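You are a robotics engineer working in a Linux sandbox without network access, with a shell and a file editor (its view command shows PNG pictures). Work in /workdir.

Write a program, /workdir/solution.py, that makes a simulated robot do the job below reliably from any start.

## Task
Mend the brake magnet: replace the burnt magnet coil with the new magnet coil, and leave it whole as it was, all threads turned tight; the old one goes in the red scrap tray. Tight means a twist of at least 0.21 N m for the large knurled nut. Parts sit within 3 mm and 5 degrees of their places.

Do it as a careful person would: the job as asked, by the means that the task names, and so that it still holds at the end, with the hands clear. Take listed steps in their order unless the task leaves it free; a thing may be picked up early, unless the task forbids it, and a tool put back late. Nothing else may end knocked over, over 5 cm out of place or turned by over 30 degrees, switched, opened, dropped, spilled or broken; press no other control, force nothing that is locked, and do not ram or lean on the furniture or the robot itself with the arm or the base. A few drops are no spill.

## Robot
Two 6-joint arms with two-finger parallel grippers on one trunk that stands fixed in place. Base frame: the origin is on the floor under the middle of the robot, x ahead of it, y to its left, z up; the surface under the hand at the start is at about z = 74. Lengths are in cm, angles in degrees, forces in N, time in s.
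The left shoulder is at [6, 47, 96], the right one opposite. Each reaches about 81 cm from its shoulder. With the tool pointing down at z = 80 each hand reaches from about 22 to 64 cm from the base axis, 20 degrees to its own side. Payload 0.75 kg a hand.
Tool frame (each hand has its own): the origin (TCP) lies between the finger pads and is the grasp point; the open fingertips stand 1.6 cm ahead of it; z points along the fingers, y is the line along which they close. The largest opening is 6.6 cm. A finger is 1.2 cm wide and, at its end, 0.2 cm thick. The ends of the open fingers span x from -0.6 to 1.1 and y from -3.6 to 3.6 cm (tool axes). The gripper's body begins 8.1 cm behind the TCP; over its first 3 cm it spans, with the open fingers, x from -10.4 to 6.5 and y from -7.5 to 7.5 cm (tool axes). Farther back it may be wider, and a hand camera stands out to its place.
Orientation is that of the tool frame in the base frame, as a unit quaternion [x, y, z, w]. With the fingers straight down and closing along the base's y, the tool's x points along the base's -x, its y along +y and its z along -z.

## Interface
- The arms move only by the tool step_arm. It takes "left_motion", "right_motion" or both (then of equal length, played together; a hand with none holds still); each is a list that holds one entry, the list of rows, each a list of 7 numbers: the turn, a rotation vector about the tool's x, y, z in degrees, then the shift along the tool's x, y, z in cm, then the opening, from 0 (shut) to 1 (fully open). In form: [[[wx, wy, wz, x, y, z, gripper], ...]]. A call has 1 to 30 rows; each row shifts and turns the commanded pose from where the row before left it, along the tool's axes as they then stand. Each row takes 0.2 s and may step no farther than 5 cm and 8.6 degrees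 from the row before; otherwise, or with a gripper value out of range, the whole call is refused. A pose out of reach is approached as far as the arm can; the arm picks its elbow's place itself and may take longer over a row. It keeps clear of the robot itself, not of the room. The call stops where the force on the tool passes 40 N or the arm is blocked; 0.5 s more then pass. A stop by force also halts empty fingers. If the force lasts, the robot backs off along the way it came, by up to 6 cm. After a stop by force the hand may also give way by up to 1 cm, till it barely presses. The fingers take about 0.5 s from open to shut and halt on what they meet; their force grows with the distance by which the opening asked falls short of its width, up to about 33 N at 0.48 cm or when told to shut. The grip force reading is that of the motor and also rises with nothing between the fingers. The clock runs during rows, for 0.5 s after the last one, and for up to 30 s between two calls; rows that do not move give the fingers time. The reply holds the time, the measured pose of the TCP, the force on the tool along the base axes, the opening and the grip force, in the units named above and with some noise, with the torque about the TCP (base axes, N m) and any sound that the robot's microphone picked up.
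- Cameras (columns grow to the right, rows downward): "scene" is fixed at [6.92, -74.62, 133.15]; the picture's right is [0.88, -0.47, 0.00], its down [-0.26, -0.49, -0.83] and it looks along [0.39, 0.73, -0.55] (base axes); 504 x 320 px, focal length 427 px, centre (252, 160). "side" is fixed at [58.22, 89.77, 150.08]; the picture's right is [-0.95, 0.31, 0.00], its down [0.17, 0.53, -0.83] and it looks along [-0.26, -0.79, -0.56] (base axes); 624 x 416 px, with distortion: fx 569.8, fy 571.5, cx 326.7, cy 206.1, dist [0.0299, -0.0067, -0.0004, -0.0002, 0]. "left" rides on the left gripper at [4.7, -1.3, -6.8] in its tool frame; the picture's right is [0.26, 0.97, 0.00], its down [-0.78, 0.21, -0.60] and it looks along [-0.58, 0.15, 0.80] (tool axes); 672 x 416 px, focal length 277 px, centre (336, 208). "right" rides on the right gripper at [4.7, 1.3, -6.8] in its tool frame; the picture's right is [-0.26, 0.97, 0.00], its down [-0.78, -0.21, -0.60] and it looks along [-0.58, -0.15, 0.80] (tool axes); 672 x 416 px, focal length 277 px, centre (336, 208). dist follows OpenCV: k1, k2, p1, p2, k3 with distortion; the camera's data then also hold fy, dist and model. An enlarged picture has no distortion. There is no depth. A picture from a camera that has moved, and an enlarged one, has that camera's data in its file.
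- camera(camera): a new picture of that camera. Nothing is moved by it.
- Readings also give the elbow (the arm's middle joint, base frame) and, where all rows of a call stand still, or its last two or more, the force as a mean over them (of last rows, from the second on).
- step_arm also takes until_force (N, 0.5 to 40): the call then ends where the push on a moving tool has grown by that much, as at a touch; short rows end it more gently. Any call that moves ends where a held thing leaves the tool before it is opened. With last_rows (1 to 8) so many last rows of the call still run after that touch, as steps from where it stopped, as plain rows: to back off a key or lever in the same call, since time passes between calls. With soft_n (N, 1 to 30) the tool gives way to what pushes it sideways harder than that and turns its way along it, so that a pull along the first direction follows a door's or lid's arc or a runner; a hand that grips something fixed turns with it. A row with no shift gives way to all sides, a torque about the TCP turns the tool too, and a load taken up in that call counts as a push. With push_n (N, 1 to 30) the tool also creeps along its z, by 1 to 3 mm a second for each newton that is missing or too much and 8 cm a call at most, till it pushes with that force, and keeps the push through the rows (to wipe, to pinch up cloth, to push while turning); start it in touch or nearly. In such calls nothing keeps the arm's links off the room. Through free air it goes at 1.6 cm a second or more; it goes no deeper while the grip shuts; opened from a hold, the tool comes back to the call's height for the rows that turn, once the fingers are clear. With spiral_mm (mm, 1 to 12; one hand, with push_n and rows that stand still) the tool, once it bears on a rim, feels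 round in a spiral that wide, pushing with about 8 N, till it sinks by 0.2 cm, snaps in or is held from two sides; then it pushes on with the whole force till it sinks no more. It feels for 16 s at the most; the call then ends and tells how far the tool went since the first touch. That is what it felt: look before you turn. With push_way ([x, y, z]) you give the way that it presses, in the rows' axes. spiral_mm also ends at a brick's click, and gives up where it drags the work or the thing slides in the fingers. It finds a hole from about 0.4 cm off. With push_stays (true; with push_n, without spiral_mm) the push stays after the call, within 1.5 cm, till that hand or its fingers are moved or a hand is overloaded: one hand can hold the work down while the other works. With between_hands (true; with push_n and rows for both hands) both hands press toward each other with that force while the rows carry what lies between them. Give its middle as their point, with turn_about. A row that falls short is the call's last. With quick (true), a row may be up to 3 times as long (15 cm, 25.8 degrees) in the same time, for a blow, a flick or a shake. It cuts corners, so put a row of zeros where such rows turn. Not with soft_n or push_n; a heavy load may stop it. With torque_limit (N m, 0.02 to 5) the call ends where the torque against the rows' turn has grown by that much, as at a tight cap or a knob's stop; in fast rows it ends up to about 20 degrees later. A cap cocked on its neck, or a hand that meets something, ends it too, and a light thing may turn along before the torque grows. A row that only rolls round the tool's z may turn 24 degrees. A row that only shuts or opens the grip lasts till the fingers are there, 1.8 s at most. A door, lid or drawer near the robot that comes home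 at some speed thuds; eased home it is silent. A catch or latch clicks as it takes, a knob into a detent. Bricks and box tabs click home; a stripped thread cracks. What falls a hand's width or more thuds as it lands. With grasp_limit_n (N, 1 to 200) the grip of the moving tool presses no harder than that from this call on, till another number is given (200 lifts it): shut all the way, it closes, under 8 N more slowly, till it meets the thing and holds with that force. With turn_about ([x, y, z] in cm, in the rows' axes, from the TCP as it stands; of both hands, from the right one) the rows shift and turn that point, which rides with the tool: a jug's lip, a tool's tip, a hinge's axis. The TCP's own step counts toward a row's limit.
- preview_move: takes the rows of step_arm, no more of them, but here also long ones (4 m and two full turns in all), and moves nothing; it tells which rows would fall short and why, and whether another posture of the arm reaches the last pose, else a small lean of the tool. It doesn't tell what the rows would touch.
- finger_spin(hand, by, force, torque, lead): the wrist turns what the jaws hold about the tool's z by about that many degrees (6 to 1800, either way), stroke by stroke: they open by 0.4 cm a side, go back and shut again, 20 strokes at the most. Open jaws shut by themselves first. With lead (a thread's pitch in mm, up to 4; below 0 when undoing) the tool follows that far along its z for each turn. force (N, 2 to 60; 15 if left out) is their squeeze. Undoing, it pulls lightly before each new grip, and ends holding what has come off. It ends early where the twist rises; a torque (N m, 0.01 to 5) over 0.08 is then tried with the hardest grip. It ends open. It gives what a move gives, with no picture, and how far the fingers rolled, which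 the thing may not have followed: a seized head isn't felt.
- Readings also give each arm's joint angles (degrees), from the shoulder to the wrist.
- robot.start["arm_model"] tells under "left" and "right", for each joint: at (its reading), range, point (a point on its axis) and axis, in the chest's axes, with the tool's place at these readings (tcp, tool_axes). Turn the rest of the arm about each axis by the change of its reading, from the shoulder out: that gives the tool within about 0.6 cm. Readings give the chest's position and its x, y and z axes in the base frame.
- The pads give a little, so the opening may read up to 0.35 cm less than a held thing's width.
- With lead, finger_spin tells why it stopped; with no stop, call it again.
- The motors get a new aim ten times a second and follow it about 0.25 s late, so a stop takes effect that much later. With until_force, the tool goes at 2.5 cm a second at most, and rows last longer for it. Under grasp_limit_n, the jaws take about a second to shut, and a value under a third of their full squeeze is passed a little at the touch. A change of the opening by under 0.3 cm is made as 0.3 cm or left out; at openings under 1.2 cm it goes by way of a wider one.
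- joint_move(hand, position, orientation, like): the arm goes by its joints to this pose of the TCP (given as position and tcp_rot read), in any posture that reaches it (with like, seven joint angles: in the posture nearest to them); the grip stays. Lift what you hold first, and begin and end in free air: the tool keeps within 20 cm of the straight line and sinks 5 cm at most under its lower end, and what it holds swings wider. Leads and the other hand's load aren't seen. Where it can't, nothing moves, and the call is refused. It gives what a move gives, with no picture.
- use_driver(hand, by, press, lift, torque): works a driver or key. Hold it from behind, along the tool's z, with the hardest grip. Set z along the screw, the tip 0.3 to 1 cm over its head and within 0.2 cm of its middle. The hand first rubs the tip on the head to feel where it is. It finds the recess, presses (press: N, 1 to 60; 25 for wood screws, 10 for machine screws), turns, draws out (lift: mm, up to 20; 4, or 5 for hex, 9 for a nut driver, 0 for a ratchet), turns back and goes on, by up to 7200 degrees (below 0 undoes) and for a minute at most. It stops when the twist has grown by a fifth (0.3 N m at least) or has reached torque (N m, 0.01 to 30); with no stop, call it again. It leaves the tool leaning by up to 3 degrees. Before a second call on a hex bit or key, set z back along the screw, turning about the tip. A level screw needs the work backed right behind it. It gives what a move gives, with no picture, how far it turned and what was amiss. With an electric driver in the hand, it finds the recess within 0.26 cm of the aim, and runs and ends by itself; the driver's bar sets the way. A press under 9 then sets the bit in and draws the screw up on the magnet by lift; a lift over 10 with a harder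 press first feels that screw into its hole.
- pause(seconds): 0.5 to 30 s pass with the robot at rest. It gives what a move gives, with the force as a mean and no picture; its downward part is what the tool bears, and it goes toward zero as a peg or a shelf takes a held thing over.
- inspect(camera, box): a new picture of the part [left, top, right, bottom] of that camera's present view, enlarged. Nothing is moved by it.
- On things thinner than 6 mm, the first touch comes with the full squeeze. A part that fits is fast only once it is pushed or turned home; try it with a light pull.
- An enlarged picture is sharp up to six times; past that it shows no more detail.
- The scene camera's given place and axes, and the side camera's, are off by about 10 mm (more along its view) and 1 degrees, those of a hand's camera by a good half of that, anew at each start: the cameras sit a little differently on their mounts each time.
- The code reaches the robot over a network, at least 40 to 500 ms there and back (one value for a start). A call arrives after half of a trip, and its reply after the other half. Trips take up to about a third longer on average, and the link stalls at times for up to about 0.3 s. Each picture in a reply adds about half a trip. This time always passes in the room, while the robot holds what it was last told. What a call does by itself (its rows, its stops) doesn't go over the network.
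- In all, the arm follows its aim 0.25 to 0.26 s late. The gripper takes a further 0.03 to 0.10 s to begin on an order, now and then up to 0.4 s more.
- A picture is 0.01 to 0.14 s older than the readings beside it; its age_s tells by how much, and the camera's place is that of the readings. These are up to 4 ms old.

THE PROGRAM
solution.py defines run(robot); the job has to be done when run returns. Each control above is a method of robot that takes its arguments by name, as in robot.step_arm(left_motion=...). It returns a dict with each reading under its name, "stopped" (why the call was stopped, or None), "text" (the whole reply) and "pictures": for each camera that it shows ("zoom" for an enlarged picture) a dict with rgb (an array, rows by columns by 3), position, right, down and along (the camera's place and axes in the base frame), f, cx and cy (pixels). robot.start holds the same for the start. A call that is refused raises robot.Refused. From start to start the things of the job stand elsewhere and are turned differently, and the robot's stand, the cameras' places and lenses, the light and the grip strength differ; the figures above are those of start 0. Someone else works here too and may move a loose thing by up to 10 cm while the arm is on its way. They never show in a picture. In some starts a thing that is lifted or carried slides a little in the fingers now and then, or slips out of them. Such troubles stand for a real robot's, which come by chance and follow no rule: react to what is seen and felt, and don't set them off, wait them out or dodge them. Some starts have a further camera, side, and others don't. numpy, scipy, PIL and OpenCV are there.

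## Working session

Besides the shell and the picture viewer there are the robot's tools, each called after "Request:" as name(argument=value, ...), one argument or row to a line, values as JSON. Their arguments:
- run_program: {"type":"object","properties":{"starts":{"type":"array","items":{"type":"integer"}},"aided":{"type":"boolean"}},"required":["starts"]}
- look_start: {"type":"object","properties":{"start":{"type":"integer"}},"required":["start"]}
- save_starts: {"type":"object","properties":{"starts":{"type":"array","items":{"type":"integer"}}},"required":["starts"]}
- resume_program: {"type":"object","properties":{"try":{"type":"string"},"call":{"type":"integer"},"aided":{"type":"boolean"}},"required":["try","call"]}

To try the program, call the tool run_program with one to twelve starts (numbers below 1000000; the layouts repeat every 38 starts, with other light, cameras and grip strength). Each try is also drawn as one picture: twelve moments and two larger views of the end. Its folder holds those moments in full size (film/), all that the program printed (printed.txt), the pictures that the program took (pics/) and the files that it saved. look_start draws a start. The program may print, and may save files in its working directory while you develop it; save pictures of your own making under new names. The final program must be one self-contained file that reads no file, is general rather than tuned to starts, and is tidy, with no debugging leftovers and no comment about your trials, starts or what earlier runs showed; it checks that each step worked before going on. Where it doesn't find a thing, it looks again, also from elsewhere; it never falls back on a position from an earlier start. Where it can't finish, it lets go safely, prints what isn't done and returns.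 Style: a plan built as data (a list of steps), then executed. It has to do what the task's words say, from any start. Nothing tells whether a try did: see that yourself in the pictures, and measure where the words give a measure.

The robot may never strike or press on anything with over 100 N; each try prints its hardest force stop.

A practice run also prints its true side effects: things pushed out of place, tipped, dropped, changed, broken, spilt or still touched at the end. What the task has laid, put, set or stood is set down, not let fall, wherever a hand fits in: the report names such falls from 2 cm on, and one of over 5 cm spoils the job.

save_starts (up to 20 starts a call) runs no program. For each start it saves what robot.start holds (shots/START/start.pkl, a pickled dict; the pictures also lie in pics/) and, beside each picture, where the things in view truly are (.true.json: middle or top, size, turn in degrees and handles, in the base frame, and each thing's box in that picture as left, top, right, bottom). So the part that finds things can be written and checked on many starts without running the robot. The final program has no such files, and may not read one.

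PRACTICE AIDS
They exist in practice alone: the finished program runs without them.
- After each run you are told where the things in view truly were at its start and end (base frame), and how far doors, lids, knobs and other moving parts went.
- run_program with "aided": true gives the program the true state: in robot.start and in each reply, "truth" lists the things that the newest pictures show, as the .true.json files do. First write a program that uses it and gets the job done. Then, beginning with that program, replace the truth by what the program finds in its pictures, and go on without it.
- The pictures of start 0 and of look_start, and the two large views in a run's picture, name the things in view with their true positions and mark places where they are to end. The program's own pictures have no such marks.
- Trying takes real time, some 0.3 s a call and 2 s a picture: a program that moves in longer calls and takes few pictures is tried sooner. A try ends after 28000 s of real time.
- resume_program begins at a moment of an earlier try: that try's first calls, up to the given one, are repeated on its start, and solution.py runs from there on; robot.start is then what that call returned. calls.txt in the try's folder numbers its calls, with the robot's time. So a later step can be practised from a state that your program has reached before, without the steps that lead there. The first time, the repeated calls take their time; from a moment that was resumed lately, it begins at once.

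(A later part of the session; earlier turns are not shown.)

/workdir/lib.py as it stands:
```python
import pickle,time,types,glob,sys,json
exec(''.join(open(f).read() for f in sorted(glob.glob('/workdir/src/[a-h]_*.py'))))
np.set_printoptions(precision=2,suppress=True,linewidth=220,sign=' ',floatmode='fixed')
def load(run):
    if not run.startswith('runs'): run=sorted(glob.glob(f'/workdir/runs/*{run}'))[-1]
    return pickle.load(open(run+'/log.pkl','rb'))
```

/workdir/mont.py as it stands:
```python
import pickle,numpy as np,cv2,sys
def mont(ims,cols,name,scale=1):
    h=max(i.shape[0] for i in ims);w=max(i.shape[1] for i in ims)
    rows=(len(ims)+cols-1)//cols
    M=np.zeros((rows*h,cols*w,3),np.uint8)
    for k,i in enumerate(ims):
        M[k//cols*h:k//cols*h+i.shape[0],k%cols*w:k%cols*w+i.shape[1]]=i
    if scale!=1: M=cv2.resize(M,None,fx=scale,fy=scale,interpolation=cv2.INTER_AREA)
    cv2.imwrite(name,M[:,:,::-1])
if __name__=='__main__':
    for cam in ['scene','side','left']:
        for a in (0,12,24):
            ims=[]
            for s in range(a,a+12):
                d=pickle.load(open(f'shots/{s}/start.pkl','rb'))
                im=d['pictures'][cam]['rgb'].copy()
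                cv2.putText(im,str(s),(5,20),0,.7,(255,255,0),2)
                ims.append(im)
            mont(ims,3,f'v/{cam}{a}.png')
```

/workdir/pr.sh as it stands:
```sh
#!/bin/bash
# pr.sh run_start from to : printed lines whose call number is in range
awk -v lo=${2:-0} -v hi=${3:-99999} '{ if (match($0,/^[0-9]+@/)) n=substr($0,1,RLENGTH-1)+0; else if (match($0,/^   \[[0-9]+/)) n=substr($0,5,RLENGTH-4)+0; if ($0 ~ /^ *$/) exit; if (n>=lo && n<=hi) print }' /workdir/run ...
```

```bash
cd /workdir && ./pr.sh 031_start47 0 420 170 | grep -v "^.*settle 0.15" | cut -c1-170 | head -230
```

```text
13@24 spot magnet frame r True m0.84/0.84/839 [42.47 -2.66 74.  ] y31.0 t0 T[42.6, -3.1, 78.7] -62.0 0
13@24 spot magnet frame r True m0.84/0.84/839 [42.49 -2.68 74.  ] y30.9 t0 T[42.6, -3.1, 78.7] -62.0 0
13@24 spot magnet frame r True m0.74/0.74/940 [42.51 -3.01 74.  ] y28.5 t0 T[42.6, -3.1, 78.7] -62.0 0
13@24 spot magnet frame l True m0.73/0.73/819 [42.73 -1.47 74.  ] y31.1 t0 T[42.6, -3.1, 78.7] -62.0 0
17@52 spot magnet frame r True m0.80/0.80/714 [42.88 -3.24 74.  ] y29.0 t0 T[42.6, -3.1, 78.7] -62.0 0
17@52 spot scrap tray l True m0.73/0.73/645 [ 37.97  32.72  75.5 ] y2.1 t0 T[39.5, 32.0, 75.5] -90.0 0
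17@52 spot new coil l True m0.70/0.70/216 [ 35.27  14.28  76.51] y-0.0 t0 T[36.8, 14.3, 76.5] -33.0 0
Done: look over the bench
17@52 next_leg ===== knurled nut > bench right pinch 0 lean -0 turn 15 efforts 0.4 0.1 tilt 0 [ 29.  -12.5]
19@71 confirm magnet frame r True m0.81/0.81/730 [42.31 -2.84 74.  ] y29.2 t0 T[42.6, -3.1, 78.7] -62.0 0
21@74 confirm magnet frame r True m0.75/0.75/472 [42.3  -2.87 74.  ] y29.1 t0 T[42.6, -3.1, 78.7] -62.0 0
43@145 comes_off False z 85.27
47@156 comes_off True z 85.74
50@165 check_hold [ 0.16  0.02  1.74] lean 0.9 rel [-16.41  -2.07   4.14] tilt 1.3 yaw 31.2 T[29.1, -12.9, 79.1] 81.0 1
52@170 lower True to -0.03 rel [-16.12  -1.98   0.06] tilt 0.3 yaw 30.8
55@173 confirm knurled nut r True m0.79/0.79/104 [ 29.15 -12.47  75.27] y59.9 t0 T[29.3, -12.6, 75.0] 81.0 0
Done: take off the nut
55@173 next_leg ===== yoke plate > bench right pinch 0 lean -7 turn 0 efforts 0.8 0.6 tilt 0 [ 38.5 -21. ]
57@178 confirm magnet frame r True m0.83/0.83/514 [42.25 -2.81 74.  ] y29.1 t0 T[42.6, -3.1, 78.7] -62.0 0
59@181 confirm magnet frame r True m0.84/0.84/400 [42.28 -2.79 74.  ] y28.9 t0 T[42.6, -3.1, 78.7] -62.0 0
66@196 check_hold [ 1.35  0.01  1.73] lean -6.8 rel [-13.4  -14.43   3.77] tilt 0.6 yaw 15.9 T[38.7, -21.2, 78.3] -46.0 0
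68@200 lower True to 0.00 rel [-13.23 -14.4    0.07] tilt 0.6 yaw 15.8
71@203 confirm yoke plate r True m0.99/0.99/171 [ 38.75 -20.71  74.52] y44.9 t0 T[38.8, -21.0, 74.5] -46.0 0
Done: take off the yoke plate
71@203 next_leg ===== burnt coil > bench right pinch 0 lean -14 turn 25 efforts 1.3 1.3 tilt 0 [29. -4.]
73@208 confirm magnet frame r True m0.67/0.67/623 [42.26 -2.78 74.  ] y28.8 t0 T[42.6, -3.1, 78.7] -62.0 0
75@211 confirm magnet frame r True m0.61/0.61/461 [42.29 -2.78 74.  ] y28.7 t0 T[42.6, -3.1, 78.7] -62.0 0
80@222 check_hold [ 0.85  0.01  4.04] lean -11.7 rel [-12.03   5.5    3.99] tilt 2.9 yaw 31.3 T[29.3, -4.0, 80.5] -56.0 1
82@226 lower True to 0.00 rel [-12.09   5.4    0.07] tilt 0.5 yaw 31.4
85@230 confirm burnt coil r True m0.57/0.57/220 [29.09 -3.86 76.51] y60.0 t0 T[29.4, -4.1, 76.5] -56.0 0
85@230 next_leg ===== burnt coil > scrap tray left pinch 0 lean -7 turn -120 efforts 0.6 0.6 tilt 0 
88@239 confirm burnt coil l True m0.78/0.78/212 [28.56 -4.11 76.51] y60.0 t0 T[29.4, -4.1, 76.5] -56.0 0
90@242 confirm burnt coil l True m0.59/0.59/223 [28.6  -4.07 76.51] y60.0 t0 T[29.4, -4.1, 76.5] -56.0 0
98@257 check_hold [ 0.58  0.02  4.23] lean -6.3 rel [ 11.61  34.45  10.7 ] tilt 2.3 yaw -56.6 T[36.8, 33.1, 87.2] -24.0 4
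98@257 confirm scrap tray l True m0.91/0.91/173 [ 38.67  31.96  75.5 ] y1.3 t0 T[39.5, 32.0, 75.5] -90.0 0
100@261 check_hold [ 0.59  0.01  4.21] lean -6.4 rel [ 13.37  31.94   4.08] tilt 0.6 yaw -57.5 T[39.5, 31.8, 80.5] -25.0 1
102@265 lower True to 0.40 rel [ 13.49  32.09   0.44] tilt 0.3 yaw -57.4
105@269 confirm burnt coil l True m0.62/0.62/201 [ 38.76  31.83  76.91] y-28.8 t0 T[39.5, 31.9, 76.9] -25.0 0
Done: put the burnt coil in the scrap tray
105@269 next_leg ===== new coil > magnet frame left pinch 0 lean -28 turn -90 efforts 5.1 66.9 tilt 0 
107@275 confirm new coil l True m0.70/0.70/245 [ 36.05  14.29  76.51] y-0.0 t0 T[36.8, 14.3, 76.5] -33.0 0
109@278 confirm new coil l True m0.48/0.48/170 [ 36.01  14.31  76.51] y-0.0 t0 T[36.8, 14.3, 76.5] -33.0 0
116@292 check_hold [ 2.03 -0.    3.79] lean -28.3 rel [  2.53   5.49  11.59] tilt 0.6 yaw -24.6 T[42.6, 3.4, 88.1] 62.0 0
116@292 confirm magnet frame l False m0.31/0.31/92 [42.29 -2.78 74.  ] y28.7 t0 T[42.6, -3.1, 78.7] -62.0 0
119@297 spot magnet frame l False m0.16/0.07/116 at [35.  -6.5 76.2] T[42.6, -3.1, 78.7] -62.0 0
120@297 spot magnet frame l False m1.00/0.17/43 at [42.29 -2.78 76.2 ] T[42.6, -3.1, 78.7] -62.0 0
121@297 spot magnet frame l False m0.14/0.06/118 at [35.  -6.5 76.2] T[42.6, -3.1, 78.7] -62.0 0
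122@297 spot magnet frame l False m0.27/0.27/562 at [ 63.  -21.   76.2] T[42.6, -3.1, 78.7] -62.0 0
124@315 draw_in [ 37.98   3.6   96.92] q [ 53.67  48.35  31.65  -1.09 104.36   2.44] burden 1151
127@319 spot magnet frame l False m0.29/0.29/305 at [ 57.  -18.   76.2] T[42.6, -3.1, 78.7] -62.0 0
128@319 spot magnet frame l False m0.00/0.00/0 at [42.29 -2.78 76.2 ] T[42.6, -3.1, 78.7] -62.0 0
129@319 spot magnet frame l False m0.28/0.28/289 at [ 57.  -18.   76.2] T[42.6, -3.1, 78.7] -62.0 0
130@319 spot magnet frame l False m0.07/0.02/79 at [31.5 -2.5 76.2] T[42.6, -3.1, 78.7] -62.0 0
132@338 draw_in [ 34.85   2.11  97.18] q [ 57.46  49.4   29.31  -1.43 107.61 105.17] burden 1150
135@344 spot magnet frame l False m0.19/0.04/54 at [ 44.5   3.5  76.2] T[42.6, -3.1, 78.7] -62.0 0
136@344 spot magnet frame l False m0.09/0.01/22 at [42.29 -2.78 76.2 ] T[42.6, -3.1, 78.7] -62.0 0
137@344 spot magnet frame l False m0.14/0.02/37 at [ 44.5   3.5  76.2] T[42.6, -3.1, 78.7] -62.0 0
138@344 spot magnet frame l False m0.23/0.23/514 at [ 59.5 -21.   76.2] T[42.6, -3.1, 78.7] -62.0 0
140@365 draw_in [ 40.17   6.28  96.81] q [  50.24   50.3    28.43   -1.67  108.91 -100.13] burden 1153
   [141 step_arm t=367.0] stopped in row 4 (left hand): the force on the tool passed its limit at 40 N (the readings []
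Trying again: stopped in row 4 (left hand): the force on the tool passed its limit at 40 N (the readings are from after the stop)
143@372 check_hold [ 2.01 -0.04  3.79] lean -28.1 rel [  2.74  16.42   4.83] tilt 1.5 yaw -119.2 T[37.5, 13.0, 81.3] -33.0 2
146@378 lower True to 0.00 rel [  2.74  16.81   0.04] tilt 0.4 yaw -118.6
149@381 confirm new coil l True m0.56/0.56/104 [ 36.66  13.28  76.51] y-89.9 t0 T[37.4, 13.3, 76.5] -32.0 0
152@386 spot new coil l True m0.72/0.72/219 [ 36.52  13.21  76.51] y-0.0 t0 T[37.4, 13.3, 76.5] -32.0 0
152@386 next_leg ===== new coil > magnet frame left pinch 0 lean -28 turn -90 efforts 5.1 66.9 tilt 0 
154@404 confirm new coil l True m0.72/0.72/246 [ 36.61  13.16  76.51] y-0.0 t0 T[37.4, 13.3, 76.5] -32.0 0
156@406 confirm new coil l True m0.48/0.48/162 [ 36.56  13.24  76.51] y-0.0 t0 T[37.4, 13.3, 76.5] -32.0 0
163@420 check_hold [ 2.1   0.01  3.82] lean -28.4 rel [  2.59   5.37  11.72] tilt 0.5 yaw -24.5 T[43.0, 3.5, 88.3] 63.0 0
163@420 confirm magnet frame l None m0.24/0.23/57 [42.29 -2.78 74.  ] y28.7 t0 T[42.6, -3.1, 78.7] -62.0 0
166@425 spot magnet frame l False m0.07/0.03/97 at [35.  -6.  76.2] T[42.6, -3.1, 78.7] -62.0 0
167@425 spot magnet frame l False m1.00/0.17/43 at [42.29 -2.78 76.2 ] T[42.6, -3.1, 78.7] -62.0 0
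168@425 spot magnet frame l False m0.12/0.05/107 at [35.  -6.  76.2] T[42.6, -3.1, 78.7] -62.0 0
169@425 spot magnet frame l False m0.27/0.27/537 at [ 63.  -21.5  76.2] T[42.6, -3.1, 78.7] -62.0 0
171@445 draw_in [ 37.79   3.81  96.41] q [ 53.61  49.02  31.39  -1.69 105.48   3.21] burden 1152
174@449 spot magnet frame l False m0.43/0.33/194 at [ 57.  -18.   76.2] T[42.6, -3.1, 78.7] -62.0 0
175@449 spot magnet frame l False m0.00/0.00/0 at [42.29 -2.78 76.2 ] T[42.6, -3.1, 78.7] -62.0 0
176@449 spot magnet frame l False m0.43/0.32/187 at [ 57.  -18.   76.2] T[42.6, -3.1, 78.7] -62.0 0
177@449 spot magnet frame l False m0.04/0.02/126 at [31.  -2.5 76.2] T[42.6, -3.1, 78.7] -62.0 0
179@469 draw_in [ 34.67   2.    96.16] q [ 57.4   49.52  31.03  -1.48 106.49 106.15] burden 1153
182@476 spot magnet frame l False m0.23/0.05/56 at [ 44.5   3.5  76.2] T[42.6, -3.1, 78.7] -62.0 0
183@476 spot magnet frame l False m0.54/0.05/24 at [42.29 -2.78 76.2 ] T[42.6, -3.1, 78.7] -62.0 0
184@476 spot magnet frame l False m0.14/0.03/54 at [ 44.5   3.5  76.2] T[42.6, -3.1, 78.7] -62.0 0
185@476 spot magnet frame l False m0.21/0.21/548 at [ 59.  -21.5  76.2] T[42.6, -3.1, 78.7] -62.0 0
187@495 draw_in [ 40.37   6.    96.32] q [ 49.99  49.39  30.91  -1.72 106.19 -99.53] burden 1153
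190@500 spot magnet frame l False m0.57/0.21/91 at [36.5 -0.  76.2] T[42.6, -3.1, 78.7] -62.0 0
191@500 spot magnet frame l False m0.84/0.29/87 at [42.29 -2.78 76.2 ] T[42.6, -3.1, 78.7] -62.0 0
192@500 spot magnet frame l False m0.58/0.21/90 at [36.5 -0.  76.2] T[42.6, -3.1, 78.7] -62.0 0
193@500 spot magnet frame l False m0.14/0.14/660 at [ 73.5  43.   76.2] T[42.6, -3.1, 78.7] -62.0 0
196@518 spot magnet frame l True m0.61/0.61/376 [41.32 -3.57 74.  ] y27.8 t0 T[42.6, -3.1, 78.7] -62.0 0
198@526 check_hold [ 2.08  0.02  3.83] lean -28.3 rel [  2.63   5.42  11.57] tilt 0.3 yaw -24.9 T[42.2, 2.9, 88.7] 62.0 1
198@526 confirm magnet frame l False m0.26/0.26/84 [41.32 -3.57 74.  ] y27.8 t0 T[42.6, -3.1, 78.7] -62.0 0
201@530 spot magnet frame l False m0.27/0.27/565 at [ 63.  -21.5  76.2] T[42.6, -3.1, 78.7] -62.0 0
202@530 spot magnet frame l False m0.45/0.04/22 at [41.32 -3.57 76.2 ] T[42.6, -3.1, 78.7] -62.0 0
203@530 spot magnet frame l False m0.26/0.26/566 at [ 63.  -21.5  76.2] T[42.6, -3.1, 78.7] -62.0 0
204@530 spot magnet frame l False m0.14/0.09/164 at [33.5 -7.5 76.2] T[42.6, -3.1, 78.7] -62.0 0
206@546 draw_in [ 36.78   3.1   96.22] q [ 54.89  49.02  30.93  -1.93 106.37   2.87] burden 1154
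209@550 spot magnet frame l False m0.18/0.14/200 at [ 55.  -18.   76.2] T[42.6, -3.1, 78.7] -62.0 0
210@550 spot magnet frame l False m0.00/0.00/0 at [41.32 -3.57 76.2 ] T[42.6, -3.1, 78.7] -62.0 0
211@550 spot magnet frame l False m0.41/0.31/188 at [ 55.  -18.   76.2] T[42.6, -3.1, 78.7] -62.0 0
212@550 spot magnet frame l False m0.28/0.28/304 at [ 52.    5.5  76.2] T[42.6, -3.1, 78.7] -62.0 0
214@568 draw_in [ 33.77   1.42  96.21] q [ 58.53  49.33  30.43  -1.79 107.38 105.86] burden 1153
217@574 spot magnet frame l False m0.19/0.04/57 at [ 43.5   2.5  76.2] T[42.6, -3.1, 78.7] -62.0 0
218@574 spot magnet frame l False m0.54/0.05/22 at [41.32 -3.57 76.2 ] T[42.6, -3.1, 78.7] -62.0 0
219@574 spot magnet frame l False m0.21/0.05/57 at [ 43.5   2.5  76.2] T[42.6, -3.1, 78.7] -62.0 0
220@574 spot magnet frame l False m0.27/0.27/354 at [ 59.  -21.   76.2] T[42.6, -3.1, 78.7] -62.0 0
222@591 draw_in [ 39.42   5.2   95.85] q [ 51.25  49.29  31.16  -1.9  106.43 -99.61] burden 1155
225@596 spot magnet frame l False m0.47/0.21/111 at [ 36.5   0.5  76.2] T[42.6, -3.1, 78.7] -62.0 0
226@596 spot magnet frame l False m0.78/0.25/82 at [41.32 -3.57 76.2 ] T[42.6, -3.1, 78.7] -62.0 0
227@596 spot magnet frame l False m0.50/0.21/107 at [ 36.5   0.5  76.2] T[42.6, -3.1, 78.7] -62.0 0
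228@596 spot magnet frame l False m0.14/0.14/600 at [ 72.5  39.5  76.2] T[42.6, -3.1, 78.7] -62.0 0
231@613 spot magnet frame l False m0.53/0.53/404 at [39.5 -3.5 76.2] T[42.6, -3.1, 78.7] -62.0 0
232@613 spot magnet frame l True m0.66/0.66/413 [41.94 -3.06 74.  ] y28.1 t0 T[42.6, -3.1, 78.7] -62.0 0
234@624 check_hold [ 2.07 -0.01  3.7 ] lean -27.8 rel [  2.58   5.46  11.54] tilt 0.2 yaw -24.9 T[42.5, 3.2, 87.8] 62.0 0
234@624 confirm magnet frame l True m0.82/0.82/94 [41.98 -3.46 74.  ] y28.6 t0 T[42.6, -3.1, 78.7] -62.0 0
235@624 check_hold [ 2.07 -0.01  3.69] lean -27.7 rel [  2.84   5.87  11.54] tilt 0.4 yaw -25.0 T[42.5, 3.2, 87.7] 62.0 0
235@624 confirm magnet frame l True m0.73/0.73/99 [42.   -3.48 74.  ] y28.8 t0 T[42.6, -3.1, 78.7] -62.0 0
239@632 check_hold [ 2.07 -0.01  3.7 ] lean -27.7 rel [-0.08 -0.07 10.67] tilt 0.1 yaw -25.1 T[42.8, -3.4, 86.9] 62.0 1
239@632 confirm magnet frame l True m0.94/0.69/44 [41.86 -3.42 74.  ] y29.0 t0 T[42.6, -3.1, 78.7] -62.0 0
245@641 settle 0.05 miss [-0.04 -0.17  0.11]
247@643 check_hold [ 2.09 -0.    3.8 ] lean -28.4 rel [-0.01 -0.13  9.01] tilt 0.8 yaw -24.9 T[42.8, -3.4, 85.4] 62.0 1
248@645 lower True to 8.80 rel [ 0.03  0.    8.34] tilt 0.2 yaw -24.8
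249@647 lower True to 7.15 rel [-0.01  0.21  6.48] tilt 0.6 yaw -25.0
250@649 lower True to 5.50 rel [-0.03  0.08  5.31] tilt 0.4 yaw -25.1
251@650 lower True to 3.85 rel [-0.03  0.09  3.58] tilt 0.5 yaw -24.9
252@652 lower True to 2.20 rel [ 0.    0.09  2.3 ] tilt 0.3 yaw -24.8
255@656 confirm magnet frame l True m0.50/0.50/339 [41.85 -3.37 74.  ] y28.3 t0 T[42.6, -3.1, 78.7] -62.0 0
255@656 check_seat m0.64/0.64/136 [ 0.02  0.03  0.05] [ 0.39 -0.46 -0.  ] T[42.6, -3.2, 78.7] 62.0 0
Done: fit the new coil
255@656 next_leg ===== yoke plate > magnet frame right pinch 0 lean -7 turn 0 efforts 0.6 0.8 tilt 0 
258@665 confirm yoke plate r True m0.87/0.87/194 [ 38.69 -20.71  74.52] y44.8 t0 T[38.8, -21.0, 74.5] -46.0 0
260@668 confirm yoke plate r True m0.99/0.99/193 [ 38.68 -20.76  74.52] y44.8 t0 T[38.8, -21.0, 74.5] -46.0 0
266@679 check_hold [ 1.49  0.01  1.8 ] lean -7.1 rel [ 0.   -6.02 11.38] tilt 0.1 yaw 0.0 T[46.4, -8.2, 85.9] -63.0 0
266@679 confirm magnet frame r True m0.69/0.69/283 [42.16 -2.97 74.  ] y28.7 t0 T[42.6, -3.1, 78.7] -62.0 0
267@679 check_hold [ 1.49  0.01  1.81] lean -7.1 rel [-0.49 -6.19 11.36] tilt 0.3 yaw -0.3 T[46.4, -8.2, 85.8] -63.0 0
267@679 confirm magnet frame r True m0.61/0.61/283 [42.17 -2.91 74.  ] y29.1 t0 T[42.6, -3.1, 78.7] -62.0 0
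271@686 check_hold [ 1.49  0.01  1.81] lean -7.0 rel [ 0.05 -0.15 10.4 ] tilt 0.0 yaw 0.1 T[44.0, -2.5, 85.0] -62.0 0
271@686 confirm magnet frame r True m0.86/0.86/100 [42.23 -2.99 74.  ] y29.0 t0 T[42.6, -3.1, 78.7] -62.0 0
272@689 settle 0.05 miss [ 0.01 -0.04 -0.12]
273@691 lower True to 8.80 rel [ 0.04  0.03  8.62] tilt 0.0 yaw -0.2
274@692 lower True to 7.38 rel [-0.   -0.    7.37] tilt 0.0 yaw -0.1
277@696 confirm magnet frame r True m0.73/0.73/388 [42.25 -3.05 74.  ] y29.0 t0 T[42.6, -3.1, 78.7] -62.0 0
277@696 check_seat m0.82/0.82/184 [-0.01  0.    0.02] [-0.07  0.56 -0.09] T[43.9, -2.5, 81.8] -62.0 0
Done: refit the yoke plate
277@696 next_leg ===== knurled nut > magnet frame right pinch 0 lean -0 turn 0 efforts 0.1 0.3 tilt 0 
279@701 confirm knurled nut r True m0.80/0.80/96 [ 29.14 -12.51  75.27] y59.9 t0 T[29.3, -12.6, 75.0] 81.0 0
281@704 confirm knurled nut r True m0.76/0.76/104 [ 29.09 -12.58  75.27] y59.9 t0 T[29.3, -12.6, 75.0] 81.0 0
286@715 check_hold [ 0.06  0.01  2.09] lean 0.5 rel [ 1.51 -5.83 11.63] tilt 0.6 yaw 14.9 T[46.7, -7.6, 86.7] 65.0 0
286@715 confirm magnet frame r True m0.66/0.66/401 [42.14 -2.99 74.  ] y29.0 t0 T[42.6, -3.1, 78.7] -62.0 0
287@715 check_hold [ 0.07  0.01  2.08] lean 0.3 rel [ 1.59 -5.86 11.72] tilt 0.5 yaw 15.1 T[46.7, -7.6, 86.6] 65.0 0
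287@715 confirm magnet frame r True m0.61/0.61/399 [42.15 -3.03 74.  ] y29.0 t0 T[42.6, -3.1, 78.7] -62.0 0
292@724 check_hold [ 0.08  0.02  2.08] lean -0.1 rel [ 0.07 -0.06 10.1 ] tilt 0.3 yaw 176.7 T[42.5, -3.3, 85.1] -133.0 1
292@724 confirm magnet frame r True m0.61/0.61/183 [42.3  -3.09 74.  ] y28.8 t0 T[42.6, -3.1, 78.7] -62.0 0
295@729 settle 0.05 miss [-0.   -0.03 -0.02]
301@740 comes_off True z 86.01
305@747 check_hold [ 0.23 -0.01  3.35] lean -1.4 rel [-0.26 -6.17  9.88] tilt 1.0 yaw 176.4 T[45.2, -8.8, 84.8] -121.0 0
305@747 confirm magnet frame r True m0.65/0.65/444 [41.9  -3.19 74.  ] y32.7 t0 T[42.0, -3.0, 78.7] -58.0 0
308@752 check_hold [ 0.19 -0.01  3.36] lean 0.4 rel [-0.05  0.08 10.47] tilt 1.7 yaw 176.7 T[41.8, -3.1, 85.3] -116.0 1
308@752 confirm magnet frame r True m0.80/0.80/185 [41.98 -3.34 74.  ] y33.0 t0 T[42.0, -3.0, 78.7] -58.0 0
314@761 settle 0.05 miss [ 0.02 -0.01  0.  ]
   [317 step_arm t=768.3] stopped in row 3 (right hand): the held thing left the tool; the commanded pose is now the []
317@768 !! comes_off stopped in row 3 (right hand): the held thing left the tool
Trying again: stopped in row 3 (right hand): the held thing left the tool
321@777 confirm magnet frame r True m0.82/0.82/598 [41.84 -3.22 74.  ] y32.8 t0 T[42.0, -3.0, 78.7] -58.0 0
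324@780 spot knurled nut r True m0.94/0.94/108 [41.84 -3.22 84.59] y32.8 t0 SEATED 9.29 T[42.0, -3.0, 84.2] -65.0 0
324@780 next_leg ===== knurled nut > magnet frame right pinch 0 lean -0 turn 15 efforts 0.1 0.0 tilt 0 
326@790 confirm magnet frame r True m0.82/0.82/641 [41.77 -3.07 74.  ] y32.5 t0 T[42.0, -3.0, 78.7] -58.0 0
328@793 confirm magnet frame r True m0.61/0.61/480 [41.8  -3.02 74.  ] y32.5 t0 T[42.0, -3.0, 78.7] -58.0 0
333@806 comes_off False z 85.60
339@820 comes_off True z 86.77
342@828 check_hold [-0.02  0.02  2.03] lean 1.1 rel [ 1.56 -5.72 11.7 ] tilt 1.0 yaw 15.0 T[46.4, -7.1, 86.6] 33.0 1
342@828 confirm magnet frame r True m0.71/0.71/395 [41.82 -3.04 74.  ] y32.8 t0 T[42.0, -3.0, 78.7] -58.0 0
343@828 check_hold [-0.01  0.01  2.01] lean 1.1 rel [ 1.55 -5.73 11.69] tilt 1.1 yaw 14.6 T[46.4, -7.1, 86.5] 33.0 1
343@828 confirm magnet frame r True m0.60/0.60/393 [41.81 -3.06 74.  ] y32.7 t0 T[42.0, -3.0, 78.7] -58.0 0
348@838 check_hold [-0.01  0.01  2.02] lean 1.0 rel [ 0.02 -0.15 10.14] tilt 0.0 yaw 172.8 T[42.0, -3.2, 85.1] -168.0 1
348@838 confirm magnet frame r True m0.56/0.56/192 [41.88 -3.16 74.  ] y32.5 t0 T[42.0, -3.0, 78.7] -58.0 0
349@841 settle 0.05 miss [ 0.01 -0.03  0.13]
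355@851 comes_off True z 86.28
359@859 check_hold [ 0.16 -0.03  3.17] lean 0.1 rel [-0.53 -6.07 10.3 ] tilt 1.6 yaw 172.5 T[44.7, -8.5, 85.2] -156.0 1
359@859 confirm magnet frame r True m0.68/0.68/463 [41.94 -3.2  74.  ] y32.9 t0 T[42.0, -3.0, 78.7] -58.0 0
362@864 check_hold [ 0.15 -0.03  3.17] lean 1.0 rel [  0.05   0.15  10.58] tilt 0.7 yaw 172.7 T[41.8, -3.0, 85.4] -156.0 1
362@864 confirm magnet frame r True m0.83/0.83/188 [42.07 -3.36 74.  ] y33.1 t0 T[42.0, -3.0, 78.7] -58.0 0
368@873 settle 0.05 miss [ 0.08  0.1   0.24]
371@879 comes_off False z 86.42
   [392 step_arm t=955.6] stopped in row 7 (right hand): the torque grew by the amount asked; the commanded pose is  []
407@978 bears_twist True seated 8.45 w 3.02 twists [ 0.06  0.    0.16  0.11  0.25  0.22  0.31  0.18  0.39  0.3   0.49  0.42]
   [408 step_arm t=979.8]  ["right hand out of reach, approached as far as the arm can: row 1 (row 1: the arm can't take that pose from this posture; short by 0.0 cm and 
410@982 confirm magnet frame r True m0.65/0.65/509 [41.94 -3.38 74.  ] y32.8 t0 T[42.0, -3.0, 78.7] -58.0 0
410@982 check_seat m0.88/0.88/97 [ 0.02  0.08  0.14] [-0.89  0.34 -0.  ] T[42.0, -3.0, 83.4] -176.0 0
Done: screw the nut on tight
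Done: take the hands clear
```

View /workdir/runs/031_start47/film.png

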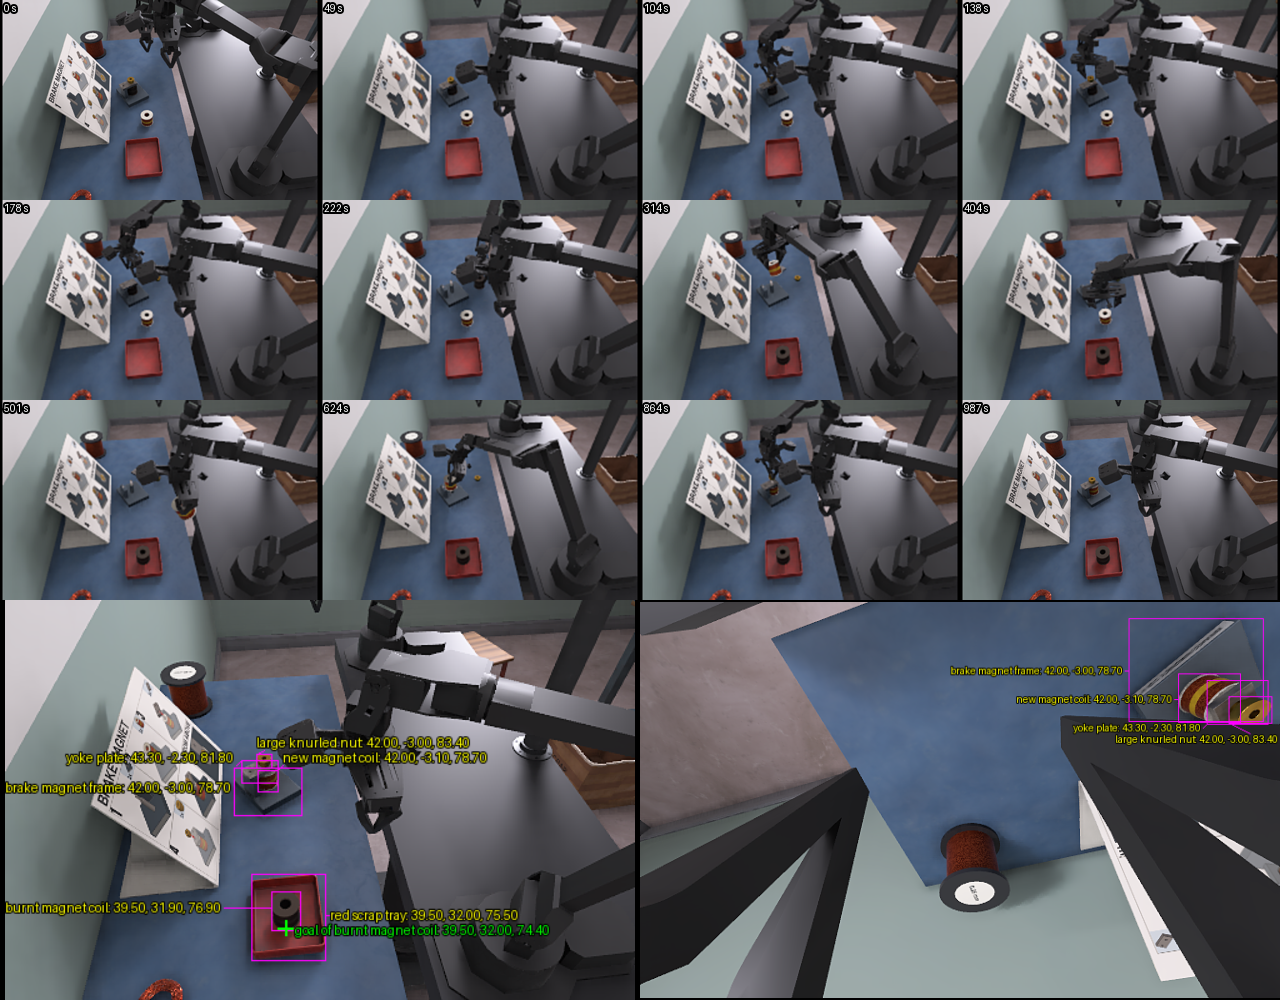

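```bash
cd /workdir && cat cl.py | head -20; python3 cl.py 031_start47 right 293 318; python3 cl.py 031_start47 right 349 372; python3 cl.py 031_start47 right 38 48;  python3 cl.py 031_start47 left 139 142
```

```text
# cl.py run hand lo hi : raw per-call readings (no replay)
import pickle,glob,sys,numpy as np
run,h,lo,hi=sys.argv[1],sys.argv[2],int(sys.argv[3]),int(sys.argv[4])
log=pickle.load(open(sorted(glob.glob(f'/workdir/runs/*{run}'))[-1]+'/log.pkl','rb'))
for i in range(lo,min(hi+1,len(log))):
    n,k,r=log[i]
    if h+'_motion' not in k: continue
    m=np.array(k[h+'_motion'][0]);q=r[h+'_joint angles']
    print(i,f't{r["time"]:.0f} n{len(m)} roll {m[:,2].sum():.0f} dz {m[:,5].sum():.2f} g{m[-1,6]:.2f}','q',*[f'{x:.1f}' for x in q[:2]+q[3:]],'p',*r[h+'_position'],'F',*[round(x) for x in r[h+'_force']],'Tz',r[h+'_ft_torque'][2],'w',r[h+'_gripper_width'],(r['stopped'] or '')[15:75])
293 t727 n2 roll 1 dz 1.92 g0.00 q 49.6 51.5 45.8 1.4 82.9 -157.6 p 42.51 -3.41 86.22 F -5 -6 0 Tz 0.02 w 3.09 
294 t728 n2 roll -0 dz 0.56 g0.00 q 49.6 51.7 46.0 1.3 82.8 -157.6 p 42.47 -3.48 85.91 F 3 2 2 Tz 0.02 w 3.09 
295 t729 n2 roll -0 dz -0.93 g0.00 q 49.8 51.7 46.0 0.9 82.8 -157.4 p 42.43 -3.44 85.9 F -5 -7 -2 Tz 0.03 w 3.09 
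296 t731 n4 roll 0 dz 1.62 g0.00 q 49.7 51.9 46.5 1.0 81.7 -157.4 p 42.52 -3.37 85.48 F -4 -3 5 Tz 0.02 w 3.09 
297 t735 n14 roll 310 dz 0.00 g0.00 q 49.6 52.0 46.6 1.2 81.5 151.5 p 42.58 -3.35 85.33 F 4 5 5 Tz 0.03 w 3.09 
298 t736 n3 roll -1 dz -2.66 g0.00 q 49.6 52.0 46.0 1.2 82.4 151.6 p 42.55 -3.42 85.62 F -10 -11 -16 Tz -0.01 w 3.07 
299 t737 n2 roll -0 dz -0.60 g0.00 q 49.7 52.0 45.7 1.0 83.0 151.5 p 42.49 -3.48 85.76 F -9 -12 -22 Tz -0.05 w 2.98 
300 t739 n2 roll 0 dz -0.60 g0.00 q 49.7 52.1 45.4 1.0 83.6 151.5 p 42.38 -3.54 85.87 F -4 -6 -23 Tz 0.01 w 2.98 
301 t740 n2 roll -0 dz -0.60 g0.00 q 50.0 52.1 45.1 1.2 84.5 151.3 p 41.99 -3.43 86.01 F -6 -6 -25 Tz 0.01 w 2.99 
302 t744 n14 roll -310 dz 0.00 g0.00 q 49.9 51.6 43.5 1.4 85.8 -158.1 p 42.18 -3.25 87.28 F 5 6 -4 Tz 0.0 w 2.98 
303 t745 n4 roll 1 dz 1.23 g0.00 q 49.7 51.0 45.3 1.2 83.9 -157.5 p 42.44 -3.43 86.97 F 13 14 1 Tz 0.02 w 2.98 
304 t747 n4 roll -0 dz -0.60 g0.00 q 43.8 44.7 56.7 1.2 79.4 -163.3 p 45.03 -9.0 87.23 F 12 11 -1 Tz -0.05 w 2.98 
306 t750 n5 roll -5 dz 0.16 g0.00 q 50.3 50.8 42.5 1.5 88.1 -162.0 p 41.69 -3.24 88.58 F -11 -13 -3 Tz -0.01 w 2.98 
307 t752 n2 roll 0 dz 1.13 g0.00 q 50.2 51.1 43.6 1.5 87.0 -161.9 p 41.69 -3.31 87.8 F 2 2 1 Tz -0.03 w 2.98 
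309 t755 n2 roll -1 dz -0.84 g0.00 q 50.4 49.6 48.1 0.7 82.5 -161.9 p 41.69 -3.42 86.88 F 12 15 -3 Tz -0.02 w 2.98 
310 t756 n2 roll 0 dz -0.10 g0.00 q 50.4 49.3 48.7 0.7 81.9 -162.0 p 41.68 -3.43 86.89 F 12 15 -2 Tz 0.0 w 2.98 
311 t757 n2 roll 0 dz -0.53 g0.00 q 50.4 49.2 48.2 0.7 82.5 -161.8 p 41.71 -3.43 87.19 F 1 1 -6 Tz -0.02 w 2.98 
312 t758 n2 roll -0 dz 1.16 g0.00 q 50.3 49.2 48.6 0.9 82.0 -162.0 p 41.78 -3.47 87.03 F 3 4 -2 Tz 0.0 w 2.98 
313 t760 n2 roll -0 dz -1.17 g0.00 q 50.2 49.2 48.2 0.9 82.5 -162.0 p 41.83 -3.44 87.28 F 1 0 -5 Tz 0.0 w 2.98 
314 t761 n2 roll -0 dz 0.47 g0.00 q 50.2 49.2 48.4 0.9 82.3 -162.0 p 41.8 -3.47 87.19 F 11 13 -2 Tz 0.04 w 2.98 
315 t763 n5 roll 0 dz 2.12 g0.00 q 50.3 49.1 49.2 0.9 81.1 -162.0 p 41.8 -3.36 86.8 F 6 8 8 Tz -0.03 w 2.98 
316 t766 n14 roll 310 dz 0.00 g0.00 q 50.2 49.3 49.1 0.8 80.9 147.4 p 41.98 -3.4 86.64 F 4 4 5 Tz 0.02 w 2.98 
317 t768 n3 roll -0 dz -2.73 g0.00 q 50.2 49.1 47.7 0.9 82.5 147.5 p 42.05 -3.34 87.63 F -3 -3 0 Tz 0.0 w 0.0 3 (right hand): the held thing left the tool; the commanded 
318 t770 n2 roll 0 dz 0.00 g0.26 q 50.2 49.1 47.5 0.9 82.8 147.5 p 42.05 -3.33 87.73 F -9 -9 -2 Tz -0.01 w 1.7 
349 t841 n2 roll 1 dz 2.03 g0.00 q 50.6 50.0 49.3 0.0 80.4 -156.8 p 41.87 -3.32 85.96 F -1 0 1 Tz 0.0 w 3.09 
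350 t843 n3 roll -0 dz 0.73 g0.00 q 50.5 50.3 49.7 0.1 79.3 -156.7 p 42.02 -3.25 85.41 F 3 2 6 Tz 0.01 w 3.09 
351 t846 n14 roll 310 dz 0.00 g0.00 q 50.6 50.4 49.8 0.2 78.7 152.3 p 42.04 -3.09 85.2 F 5 5 2 Tz 0.06 w 2.99 
352 t848 n3 roll -0 dz -2.70 g0.00 q 50.5 50.5 49.3 0.3 79.6 152.4 p 42.0 -3.19 85.46 F -9 -9 -19 Tz -0.01 w 2.99 
353 t849 n2 roll -0 dz -0.60 g0.00 q 50.5 50.5 49.1 0.3 79.9 152.4 p 41.98 -3.19 85.51 F -2 -2 -20 Tz -0.02 w 2.98 
354 t850 n2 roll -0 dz -0.60 g0.00 q 50.5 50.5 48.6 0.3 80.9 152.4 p 41.87 -3.3 85.76 F -5 -5 -22 Tz -0.06 w 2.98 
355 t851 n2 roll 0 dz -0.60 g0.00 q 50.4 50.5 47.7 0.3 82.0 152.1 p 41.95 -3.37 86.25 F -3 -4 -21 Tz -0.01 w 2.98 
356 t855 n14 roll -310 dz 0.00 g0.00 q 50.5 49.1 47.1 0.3 82.3 -157.5 p 42.07 -3.03 87.87 F 9 11 -2 Tz 0.0 w 2.96 
357 t857 n6 roll 1 dz 2.64 g0.00 q 50.5 49.1 48.8 0.2 81.3 -157.1 p 41.91 -3.3 87.09 F -2 -2 1 Tz 0.05 w 2.96 
358 t859 n4 roll -0 dz -2.03 g0.00 q 44.7 43.0 59.5 0.3 77.1 -162.7 p 44.49 -8.79 87.44 F 12 11 -2 Tz 0.0 w 2.98 
360 t862 n5 roll -0 dz 0.43 g0.00 q 50.9 50.0 44.5 -0.2 86.3 -157.1 p 41.61 -3.2 88.38 F -10 -12 -3 Tz 0.05 w 2.98 
361 t864 n2 roll -0 dz 1.10 g0.00 q 50.9 50.5 44.8 -0.2 85.5 -157.1 p 41.65 -3.19 87.69 F 1 2 2 Tz 0.0 w 2.98 
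363 t866 n2 roll -0 dz -0.94 g0.00 q 50.7 49.8 48.0 0.0 82.5 -157.5 p 41.71 -3.36 86.75 F 9 12 -4 Tz 0.0 w 2.98 
364 t868 n2 roll -0 dz -0.07 g0.00 q 50.6 49.8 47.9 0.0 82.7 -157.6 p 41.72 -3.49 86.84 F 0 -1 -5 Tz -0.02 w 2.98 
365 t869 n2 roll 0 dz -0.04 g0.00 q 50.5 49.4 48.5 -0.3 82.1 -157.6 p 41.9 -3.53 86.92 F 11 13 -1 Tz 0.01 w 2.98 
366 t870 n2 roll 0 dz 1.07 g0.00 q 50.6 49.4 48.0 0.0 82.3 -157.6 p 41.89 -3.37 87.2 F -9 -11 -2 Tz 0.0 w 2.98 
367 t871 n2 roll -0 dz 0.48 g0.00 q 50.6 49.4 48.3 -0.3 82.4 -157.6 p 41.82 -3.53 87.01 F -2 -2 0 Tz 0.01 w 2.98 
368 t873 n2 roll -0 dz -0.42 g0.00 q 50.6 49.5 47.7 0.0 82.6 -157.6 p 41.86 -3.32 87.23 F -10 -11 -2 Tz 0.02 w 2.98 
369 t874 n4 roll 0 dz 1.18 g0.00 q 50.7 49.6 48.6 -0.1 81.4 -157.6 p 41.85 -3.31 86.58 F 3 4 7 Tz 0.0 w 2.96 
370 t878 n14 roll 310 dz 0.00 g0.00 q 50.6 49.7 48.9 -0.2 81.0 151.7 p 41.96 -3.4 86.37 F -2 -2 1 Tz 0.05 w 2.98 
371 t879 n3 roll -1 dz -2.72 g0.00 q 50.6 49.7 48.9 -0.1 81.2 151.7 p 41.93 -3.41 86.39 F 0 0 -19 Tz -0.01 w 2.98 
372 t884 n17 roll -310 dz -1.80 g0.66 q 50.6 48.4 45.8 -0.1 84.8 -158.1 p 41.99 -3.25 89.3 F 5 5 -2 Tz -0.05 w 4.38 
38 t129 n2 roll -0 dz 2.42 g0.66 q 49.8 52.4 46.4 0.9 81.7 151.7 p 42.5 -3.41 85.01 F 3 3 2 Tz 0.01 w 4.38 
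39 t133 n16 roll -310 dz 0.00 g0.00 q 49.9 52.7 45.9 0.8 82.2 -157.8 p 42.45 -3.36 85.03 F -5 -5 4 Tz -0.04 w 3.09 
40 t138 n17 roll 310 dz -1.80 g0.66 q 49.8 52.7 43.9 0.9 85.0 151.3 p 42.34 -3.48 86.04 F -2 -3 -1 Tz -0.02 w 4.39 
41 t139 n2 roll -1 dz 0.80 g0.66 q 49.8 52.6 45.7 0.8 82.6 151.6 p 42.45 -3.4 85.18 F 7 8 0 Tz 0.0 w 4.39 
42 t144 n16 roll -310 dz 0.00 g0.00 q 49.9 52.5 45.7 0.8 82.6 -158.2 p 42.42 -3.4 85.28 F -4 -5 1 Tz -0.02 w 2.98 
43 t145 n2 roll 0 dz -1.10 g0.00 q 49.9 52.9 44.8 0.8 83.5 -158.3 p 42.4 -3.41 85.3 F -8 -11 -14 Tz -0.04 w 2.98 
44 t149 n17 roll 311 dz -1.80 g0.66 q 49.9 52.5 41.9 0.7 86.9 152.2 p 42.45 -3.38 87.29 F 12 15 -1 Tz 0.0 w 4.38 
45 t151 n3 roll -0 dz 3.14 g0.66 q 49.8 52.4 46.1 0.8 82.1 152.4 p 42.42 -3.4 85.13 F 6 8 1 Tz -0.01 w 4.38 
46 t155 n16 roll -310 dz 0.00 g0.00 q 49.8 52.6 45.9 0.9 82.3 -157.7 p 42.44 -3.35 85.14 F 8 10 5 Tz -0.02 w 3.09 
47 t156 n2 roll 0 dz -1.21 g0.00 q 49.8 52.6 44.7 0.9 83.7 -157.8 p 42.43 -3.37 85.77 F -5 -6 -4 Tz 0.01 w 3.09 
48 t158 n5 roll -0 dz -1.09 g0.00 q 49.8 52.5 42.5 0.9 86.1 -157.7 p 42.49 -3.33 86.93 F -6 -7 -3 Tz -0.02 w 3.09 
139 t363 n2 roll -0 dz -0.70 g0.00 q 50.3 50.1 33.5 -1.9 81.1 -102.2 p 46.05 -0.2 94.73 F 4 -5 -2 Tz 0.01 w 5.06 
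140 t365 n7 roll -2 dz -2.05 g0.00 q 50.2 50.2 28.6 -1.7 108.9 -100.2 p 40.72 6.12 96.67 F -11 14 -8 Tz -0.01 w 5.06 
141 t367 n21 roll -152 dz -8.18 g0.00 q 48.9 42.4 50.8 -1.0 98.8 -84.6 p 39.41 9.2 92.98 F -8 8 -5 Tz 0.01 w 5.06 4 (left hand): the force on the tool passed its limit at 40 
142 t372 n12 roll -42 dz 8.88 g0.00 q 38.4 23.4 110.2 41.5 32.9 -83.5 p 37.32 13.02 83.01 F -1 0 0 Tz -0.17 w 5.06 
```

```bash
cd /workdir && cat smoke.py; cat t30.py; cat rp.py
```

```text
# smoke.py run upto : runs the built solution.py (with dev wrapper) against a log, ignoring the commands
import sys,pickle,glob,os
run,upto=sys.argv[1],int(sys.argv[2])
log=pickle.load(open(sorted(glob.glob(f'/workdir/runs/*{run}'))[-1]+'/log.pkl','rb'))[:upto+1]
class End(BaseException): pass
class R:
    class Refused(Exception): pass
    start=log[0][2];i=0
    def __getattr__(s,name):
        def call(**k):
            s.i+=1
            if s.i>=len(log) or log[s.i][0]!=name: print('end/diverged at',s.i);raise End()
            return log[s.i][2]
        return call
ns={'__name__':'sol'};exec(compile(open('/workdir/solution.py').read(),'solution.py','exec'),ns)
os.makedirs('/tmp/smoke',exist_ok=True);os.chdir('/tmp/smoke')
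try: ns['run'](R())
except End: pass
# offline survey + plan check on logged runs
from lib import *
from rp import draw, mont
from multiprocessing import Pool
cv2.setNumThreads(1)
NAMES={FRAME:'brake magnet frame',TRAY:'red scrap tray',NEW_COIL:'new magnet coil',NUT:'large knurled nut',PLATE:'yoke plate',BURNT_COIL:'burnt magnet coil'}
def view_of(arm,r):
    d=r['pictures'].get(arm.name) or r['pictures']['zoom'];p=Picture(d)
    for f in both_sides(FINGER_IN_VIEW,arm.opening): p.cover(moved(inv(arm.mount),f))
    return View(arm,p)
def survey(run,n=4):
    log=load(run);j=Job(types.SimpleNamespace(start=log[0][2]));A={a.name:a for a in j.arms};T={};views=[];out=[]
    T.update({t['name']:t for t in log[0][2].get('truth',[])})
    for name,k,r in log[1:]:
        if name=='step_arm':
            for a in j.arms: a.read(r)
        if name=='camera' and k['camera'] in A:
            views.append(view_of(A[k['camera']],r));T.update({t['name']:t for t in r.get('truth',[])})
            if len(views)==n: break
    t0=time.time()
    err=lambda th:(j.at[th][:2,3]-T[NAMES[th]]['centre'][:2]).round(1).tolist()
    amid=lambda thing:np.clip(4 * mean_around(bare_top(views), thing.size + 1.5, thing.size + 4.5) - 0.6, 0, 1)
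    out.append(str(j.spot_in(views,FRAME,amid(FRAME))));near=j.at[FRAME][:2,3]
    out.append(''.join(v.arm.name[0].upper() if j.spot_in([v],FRAME,norm(GRID-near,axis=-1)<10) else '-' for v in views))
    for th in (FRAME,TRAY,NEW_COIL):
        if th is not FRAME and not j.spot_in(views,th,amid(th)): out.append('MISSING '+th.name);continue
        c=''.join('x' if j.confirm(v,th,(.7,3*DEG)) else '-' for v in views[::-1])
        out.append(f'{c} {err(th)}'+(f' yaw {wrap(yaw_of(j.at[th])-(T[NAMES[th]]["yaw"]+90)*DEG)/DEG:.0f}' if th is FRAME else ''))
    j.bench=Bench(views,j.known())
    return j,views,T,f'{run} {time.time()-t0:.0f}s '+' | '.join(out)
def one(run):
    j,views,T,txt=survey(run);t0=time.time()
    for part,place in ((NUT,BENCH),(PLATE,BENCH),(BURNT_COIL,TRAY),(NEW_COIL,FRAME),(PLATE,FRAME),(NUT,FRAME)):
        for _ in range(4*(part in j.at or part in j.seated)):
            p=Planner(j,part)
            try: l=p.next_leg(place)
            except Trouble as e: txt+=' !!'+str(e);break
            e,at=p.putting(l.arm,l.pinch,l.hold,l.place,l.spot)
            txt+=f'\n   {part.name[:1]}:{l.arm.name[0]} L{np.arctan2(l.hold[0,2],-l.hold[2,2])/DEG+.01:.0f} e{p.taking(l.arm,l.pinch,l.hold)[0]:.0f}+{e:.0f}'+(f' {l.spot[0,3]:.0f},{l.spot[1,3]:.0f}' if l.spot is not None else '')
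            j.forget(part)
            if l.place is FRAME: j.seated[part]=part.seat
            else: j.at[part]=upright(*at[:2,3],74+.4*(l.place is TRAY),yaw_of(at))
            if l.place is place: break
        if part is BURNT_COIL: j.bench.chart(j.known());H=j.bench.heights.copy()
    im=cv2.applyColorMap(np.clip(H*20+40*(j.bench.inset>0),0,255).astype(np.uint8)[::-1,::-1],cv2.COLORMAP_TURBO)[...,::-1].copy()
    im=cv2.resize(im,None,fx=2,fy=2,interpolation=0);cv2.putText(im,run,(4,20),0,.6,(255,255,255),1)
    return txt.replace('\n  ',';')+f' {time.time()-t0:.0f}s',im
if __name__=='__main__':
    runs=sys.argv[1:] or ['017_start3','018_start0','018_start9','018_start35']+[f'023_start{s}' for s in (6,11,17,18,25,34)]
    with Pool(2) as p: 
        out=[]
        for o in p.imap(one,runs): print(o[0],flush=True);out.append(o)
    mont([im for _,im in out],3,'v/a.png',1)
"""offline replay: ns=replay(run[,src]) runs the run's solution (or src) against its log; ns['LOOKS'] = (index, arm copy, picture); ns['FITS'] = (index, fit)"""
import pickle,glob,copy,sys,numpy as np,cv2
from mont import mont
class End(BaseException): pass
def folder(run): return run if run.startswith('runs') else sorted(glob.glob(f'/workdir/runs/*{run}'))[-1]
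def replay(run,src=None,quiet=True,upto=10**9):
    d=folder(run);log=pickle.load(open(d+'/log.pkl','rb'))[:upto+1]
    code=src or open(d+'/solution.py').read()
    code=code.split('# ---------------------------------------------------------------- dev wrapper')[0]
    ns={'__name__':'sol'}
    if quiet: ns['print']=lambda *a,**k:None
    exec(compile(code,'sol','exec'),ns)
    class R:
        class Refused(Exception): pass
        def __init__(s): s.start=log[0][2];s.i=0;s.truth={t['name']:t for t in s.start.get('truth',[])}
        def __getattr__(s,name):
            def call(**k):
                s.i+=1
                if s.i>=len(log): raise End()
                n,_,r=log[s.i]
                if n!=name: print('diverged at',s.i,n,name);raise End()
                s.truth.update({t['name']:t for t in r.get('truth',[])})
                if 'refused' in r: raise s.Refused(r['refused'])
                return r
            return call
    r=R();ns['LOOKS']=[];ns['FITS']=[];ns['LOG']=log;ns['ROBOT']=r
    look=ns['Arm'].look
    def look2(a,*x,**k):
        p=look(a,*x,**k);ns['LOOKS'].append((r.i,copy.copy(a),p));return p
    ns['Arm'].look=look2
    solve=ns['Fit'].solve
    def solve2(f,*x,**k):
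        o=solve(f,*x,**k);f.picture.edge_maps={};ns['FITS'].append((r.i,f));return o
    ns['Fit'].solve=solve2
    try: ns['run'](r)
    except End: pass
    return ns
def draw(ns,p,place,bodies,others=(),scale=1,text='',im=None,col=(0,255,0)):
    if im is None: im=cv2.resize(p.rgb,None,fx=scale,fy=scale,interpolation=cv2.INTER_CUBIC)
    _,px,_=ns['visible_edges'](p,place,bodies,others)
    for u in px: cv2.circle(im,tuple(np.round(((u+.5)*scale-.5)*8).astype(int).tolist()),6,col,-1,cv2.LINE_AA,3)
    cv2.putText(im,text,(4,20),0,.7,(255,255,0),2);return im
def drawfit(ns,i,f,scale=1): return draw(ns,f.picture,f.place(f.x),f.bodies,f.others,scale,f'{i} m{f.match:.2f} n{f.points}')
if __name__=='__main__':
    a=sys.argv;lo,hi=(int(a[2]),int(a[3])) if len(a)>3 else (1,10**9)
    ns=replay(a[1],upto=hi+1)
    best={}
    for i,f in ns['FITS']:
        if lo<=i<=hi: best.setdefault(i,[]).append(f)
    ims=[]
    for i,fs in best.items():
        im=None;groups={}
        for f in fs:
            k=(id(f.picture),tuple(id(b[0]) for b in f.bodies))
            if k not in groups or f.match>groups[k].match: groups[k]=f
        pics={}
        for f,col in zip(groups.values(),[(0,255,0),(255,0,255),(0,255,255),(255,128,0)]*5): pics[id(f.picture)]=draw(ns,f.picture,f.place(f.x),f.bodies,f.others,1,'',pics.get(id(f.picture)),col)
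        for k,im in pics.items():
            cv2.putText(im,f'{i} '+' '.join(f'{f.match:.2f}/{f.points}' for f in groups.values() if id(f.picture)==k),(4,20),0,.7,(255,255,0),2);ims.append(im)
    print(list(best));n=len(ims);cols=2 if n<=4 else 3 if n<=12 else 4
    mont(ims[:24],cols,'v/a.png',1 if n<=4 else .8 if n<=9 else .6)
```

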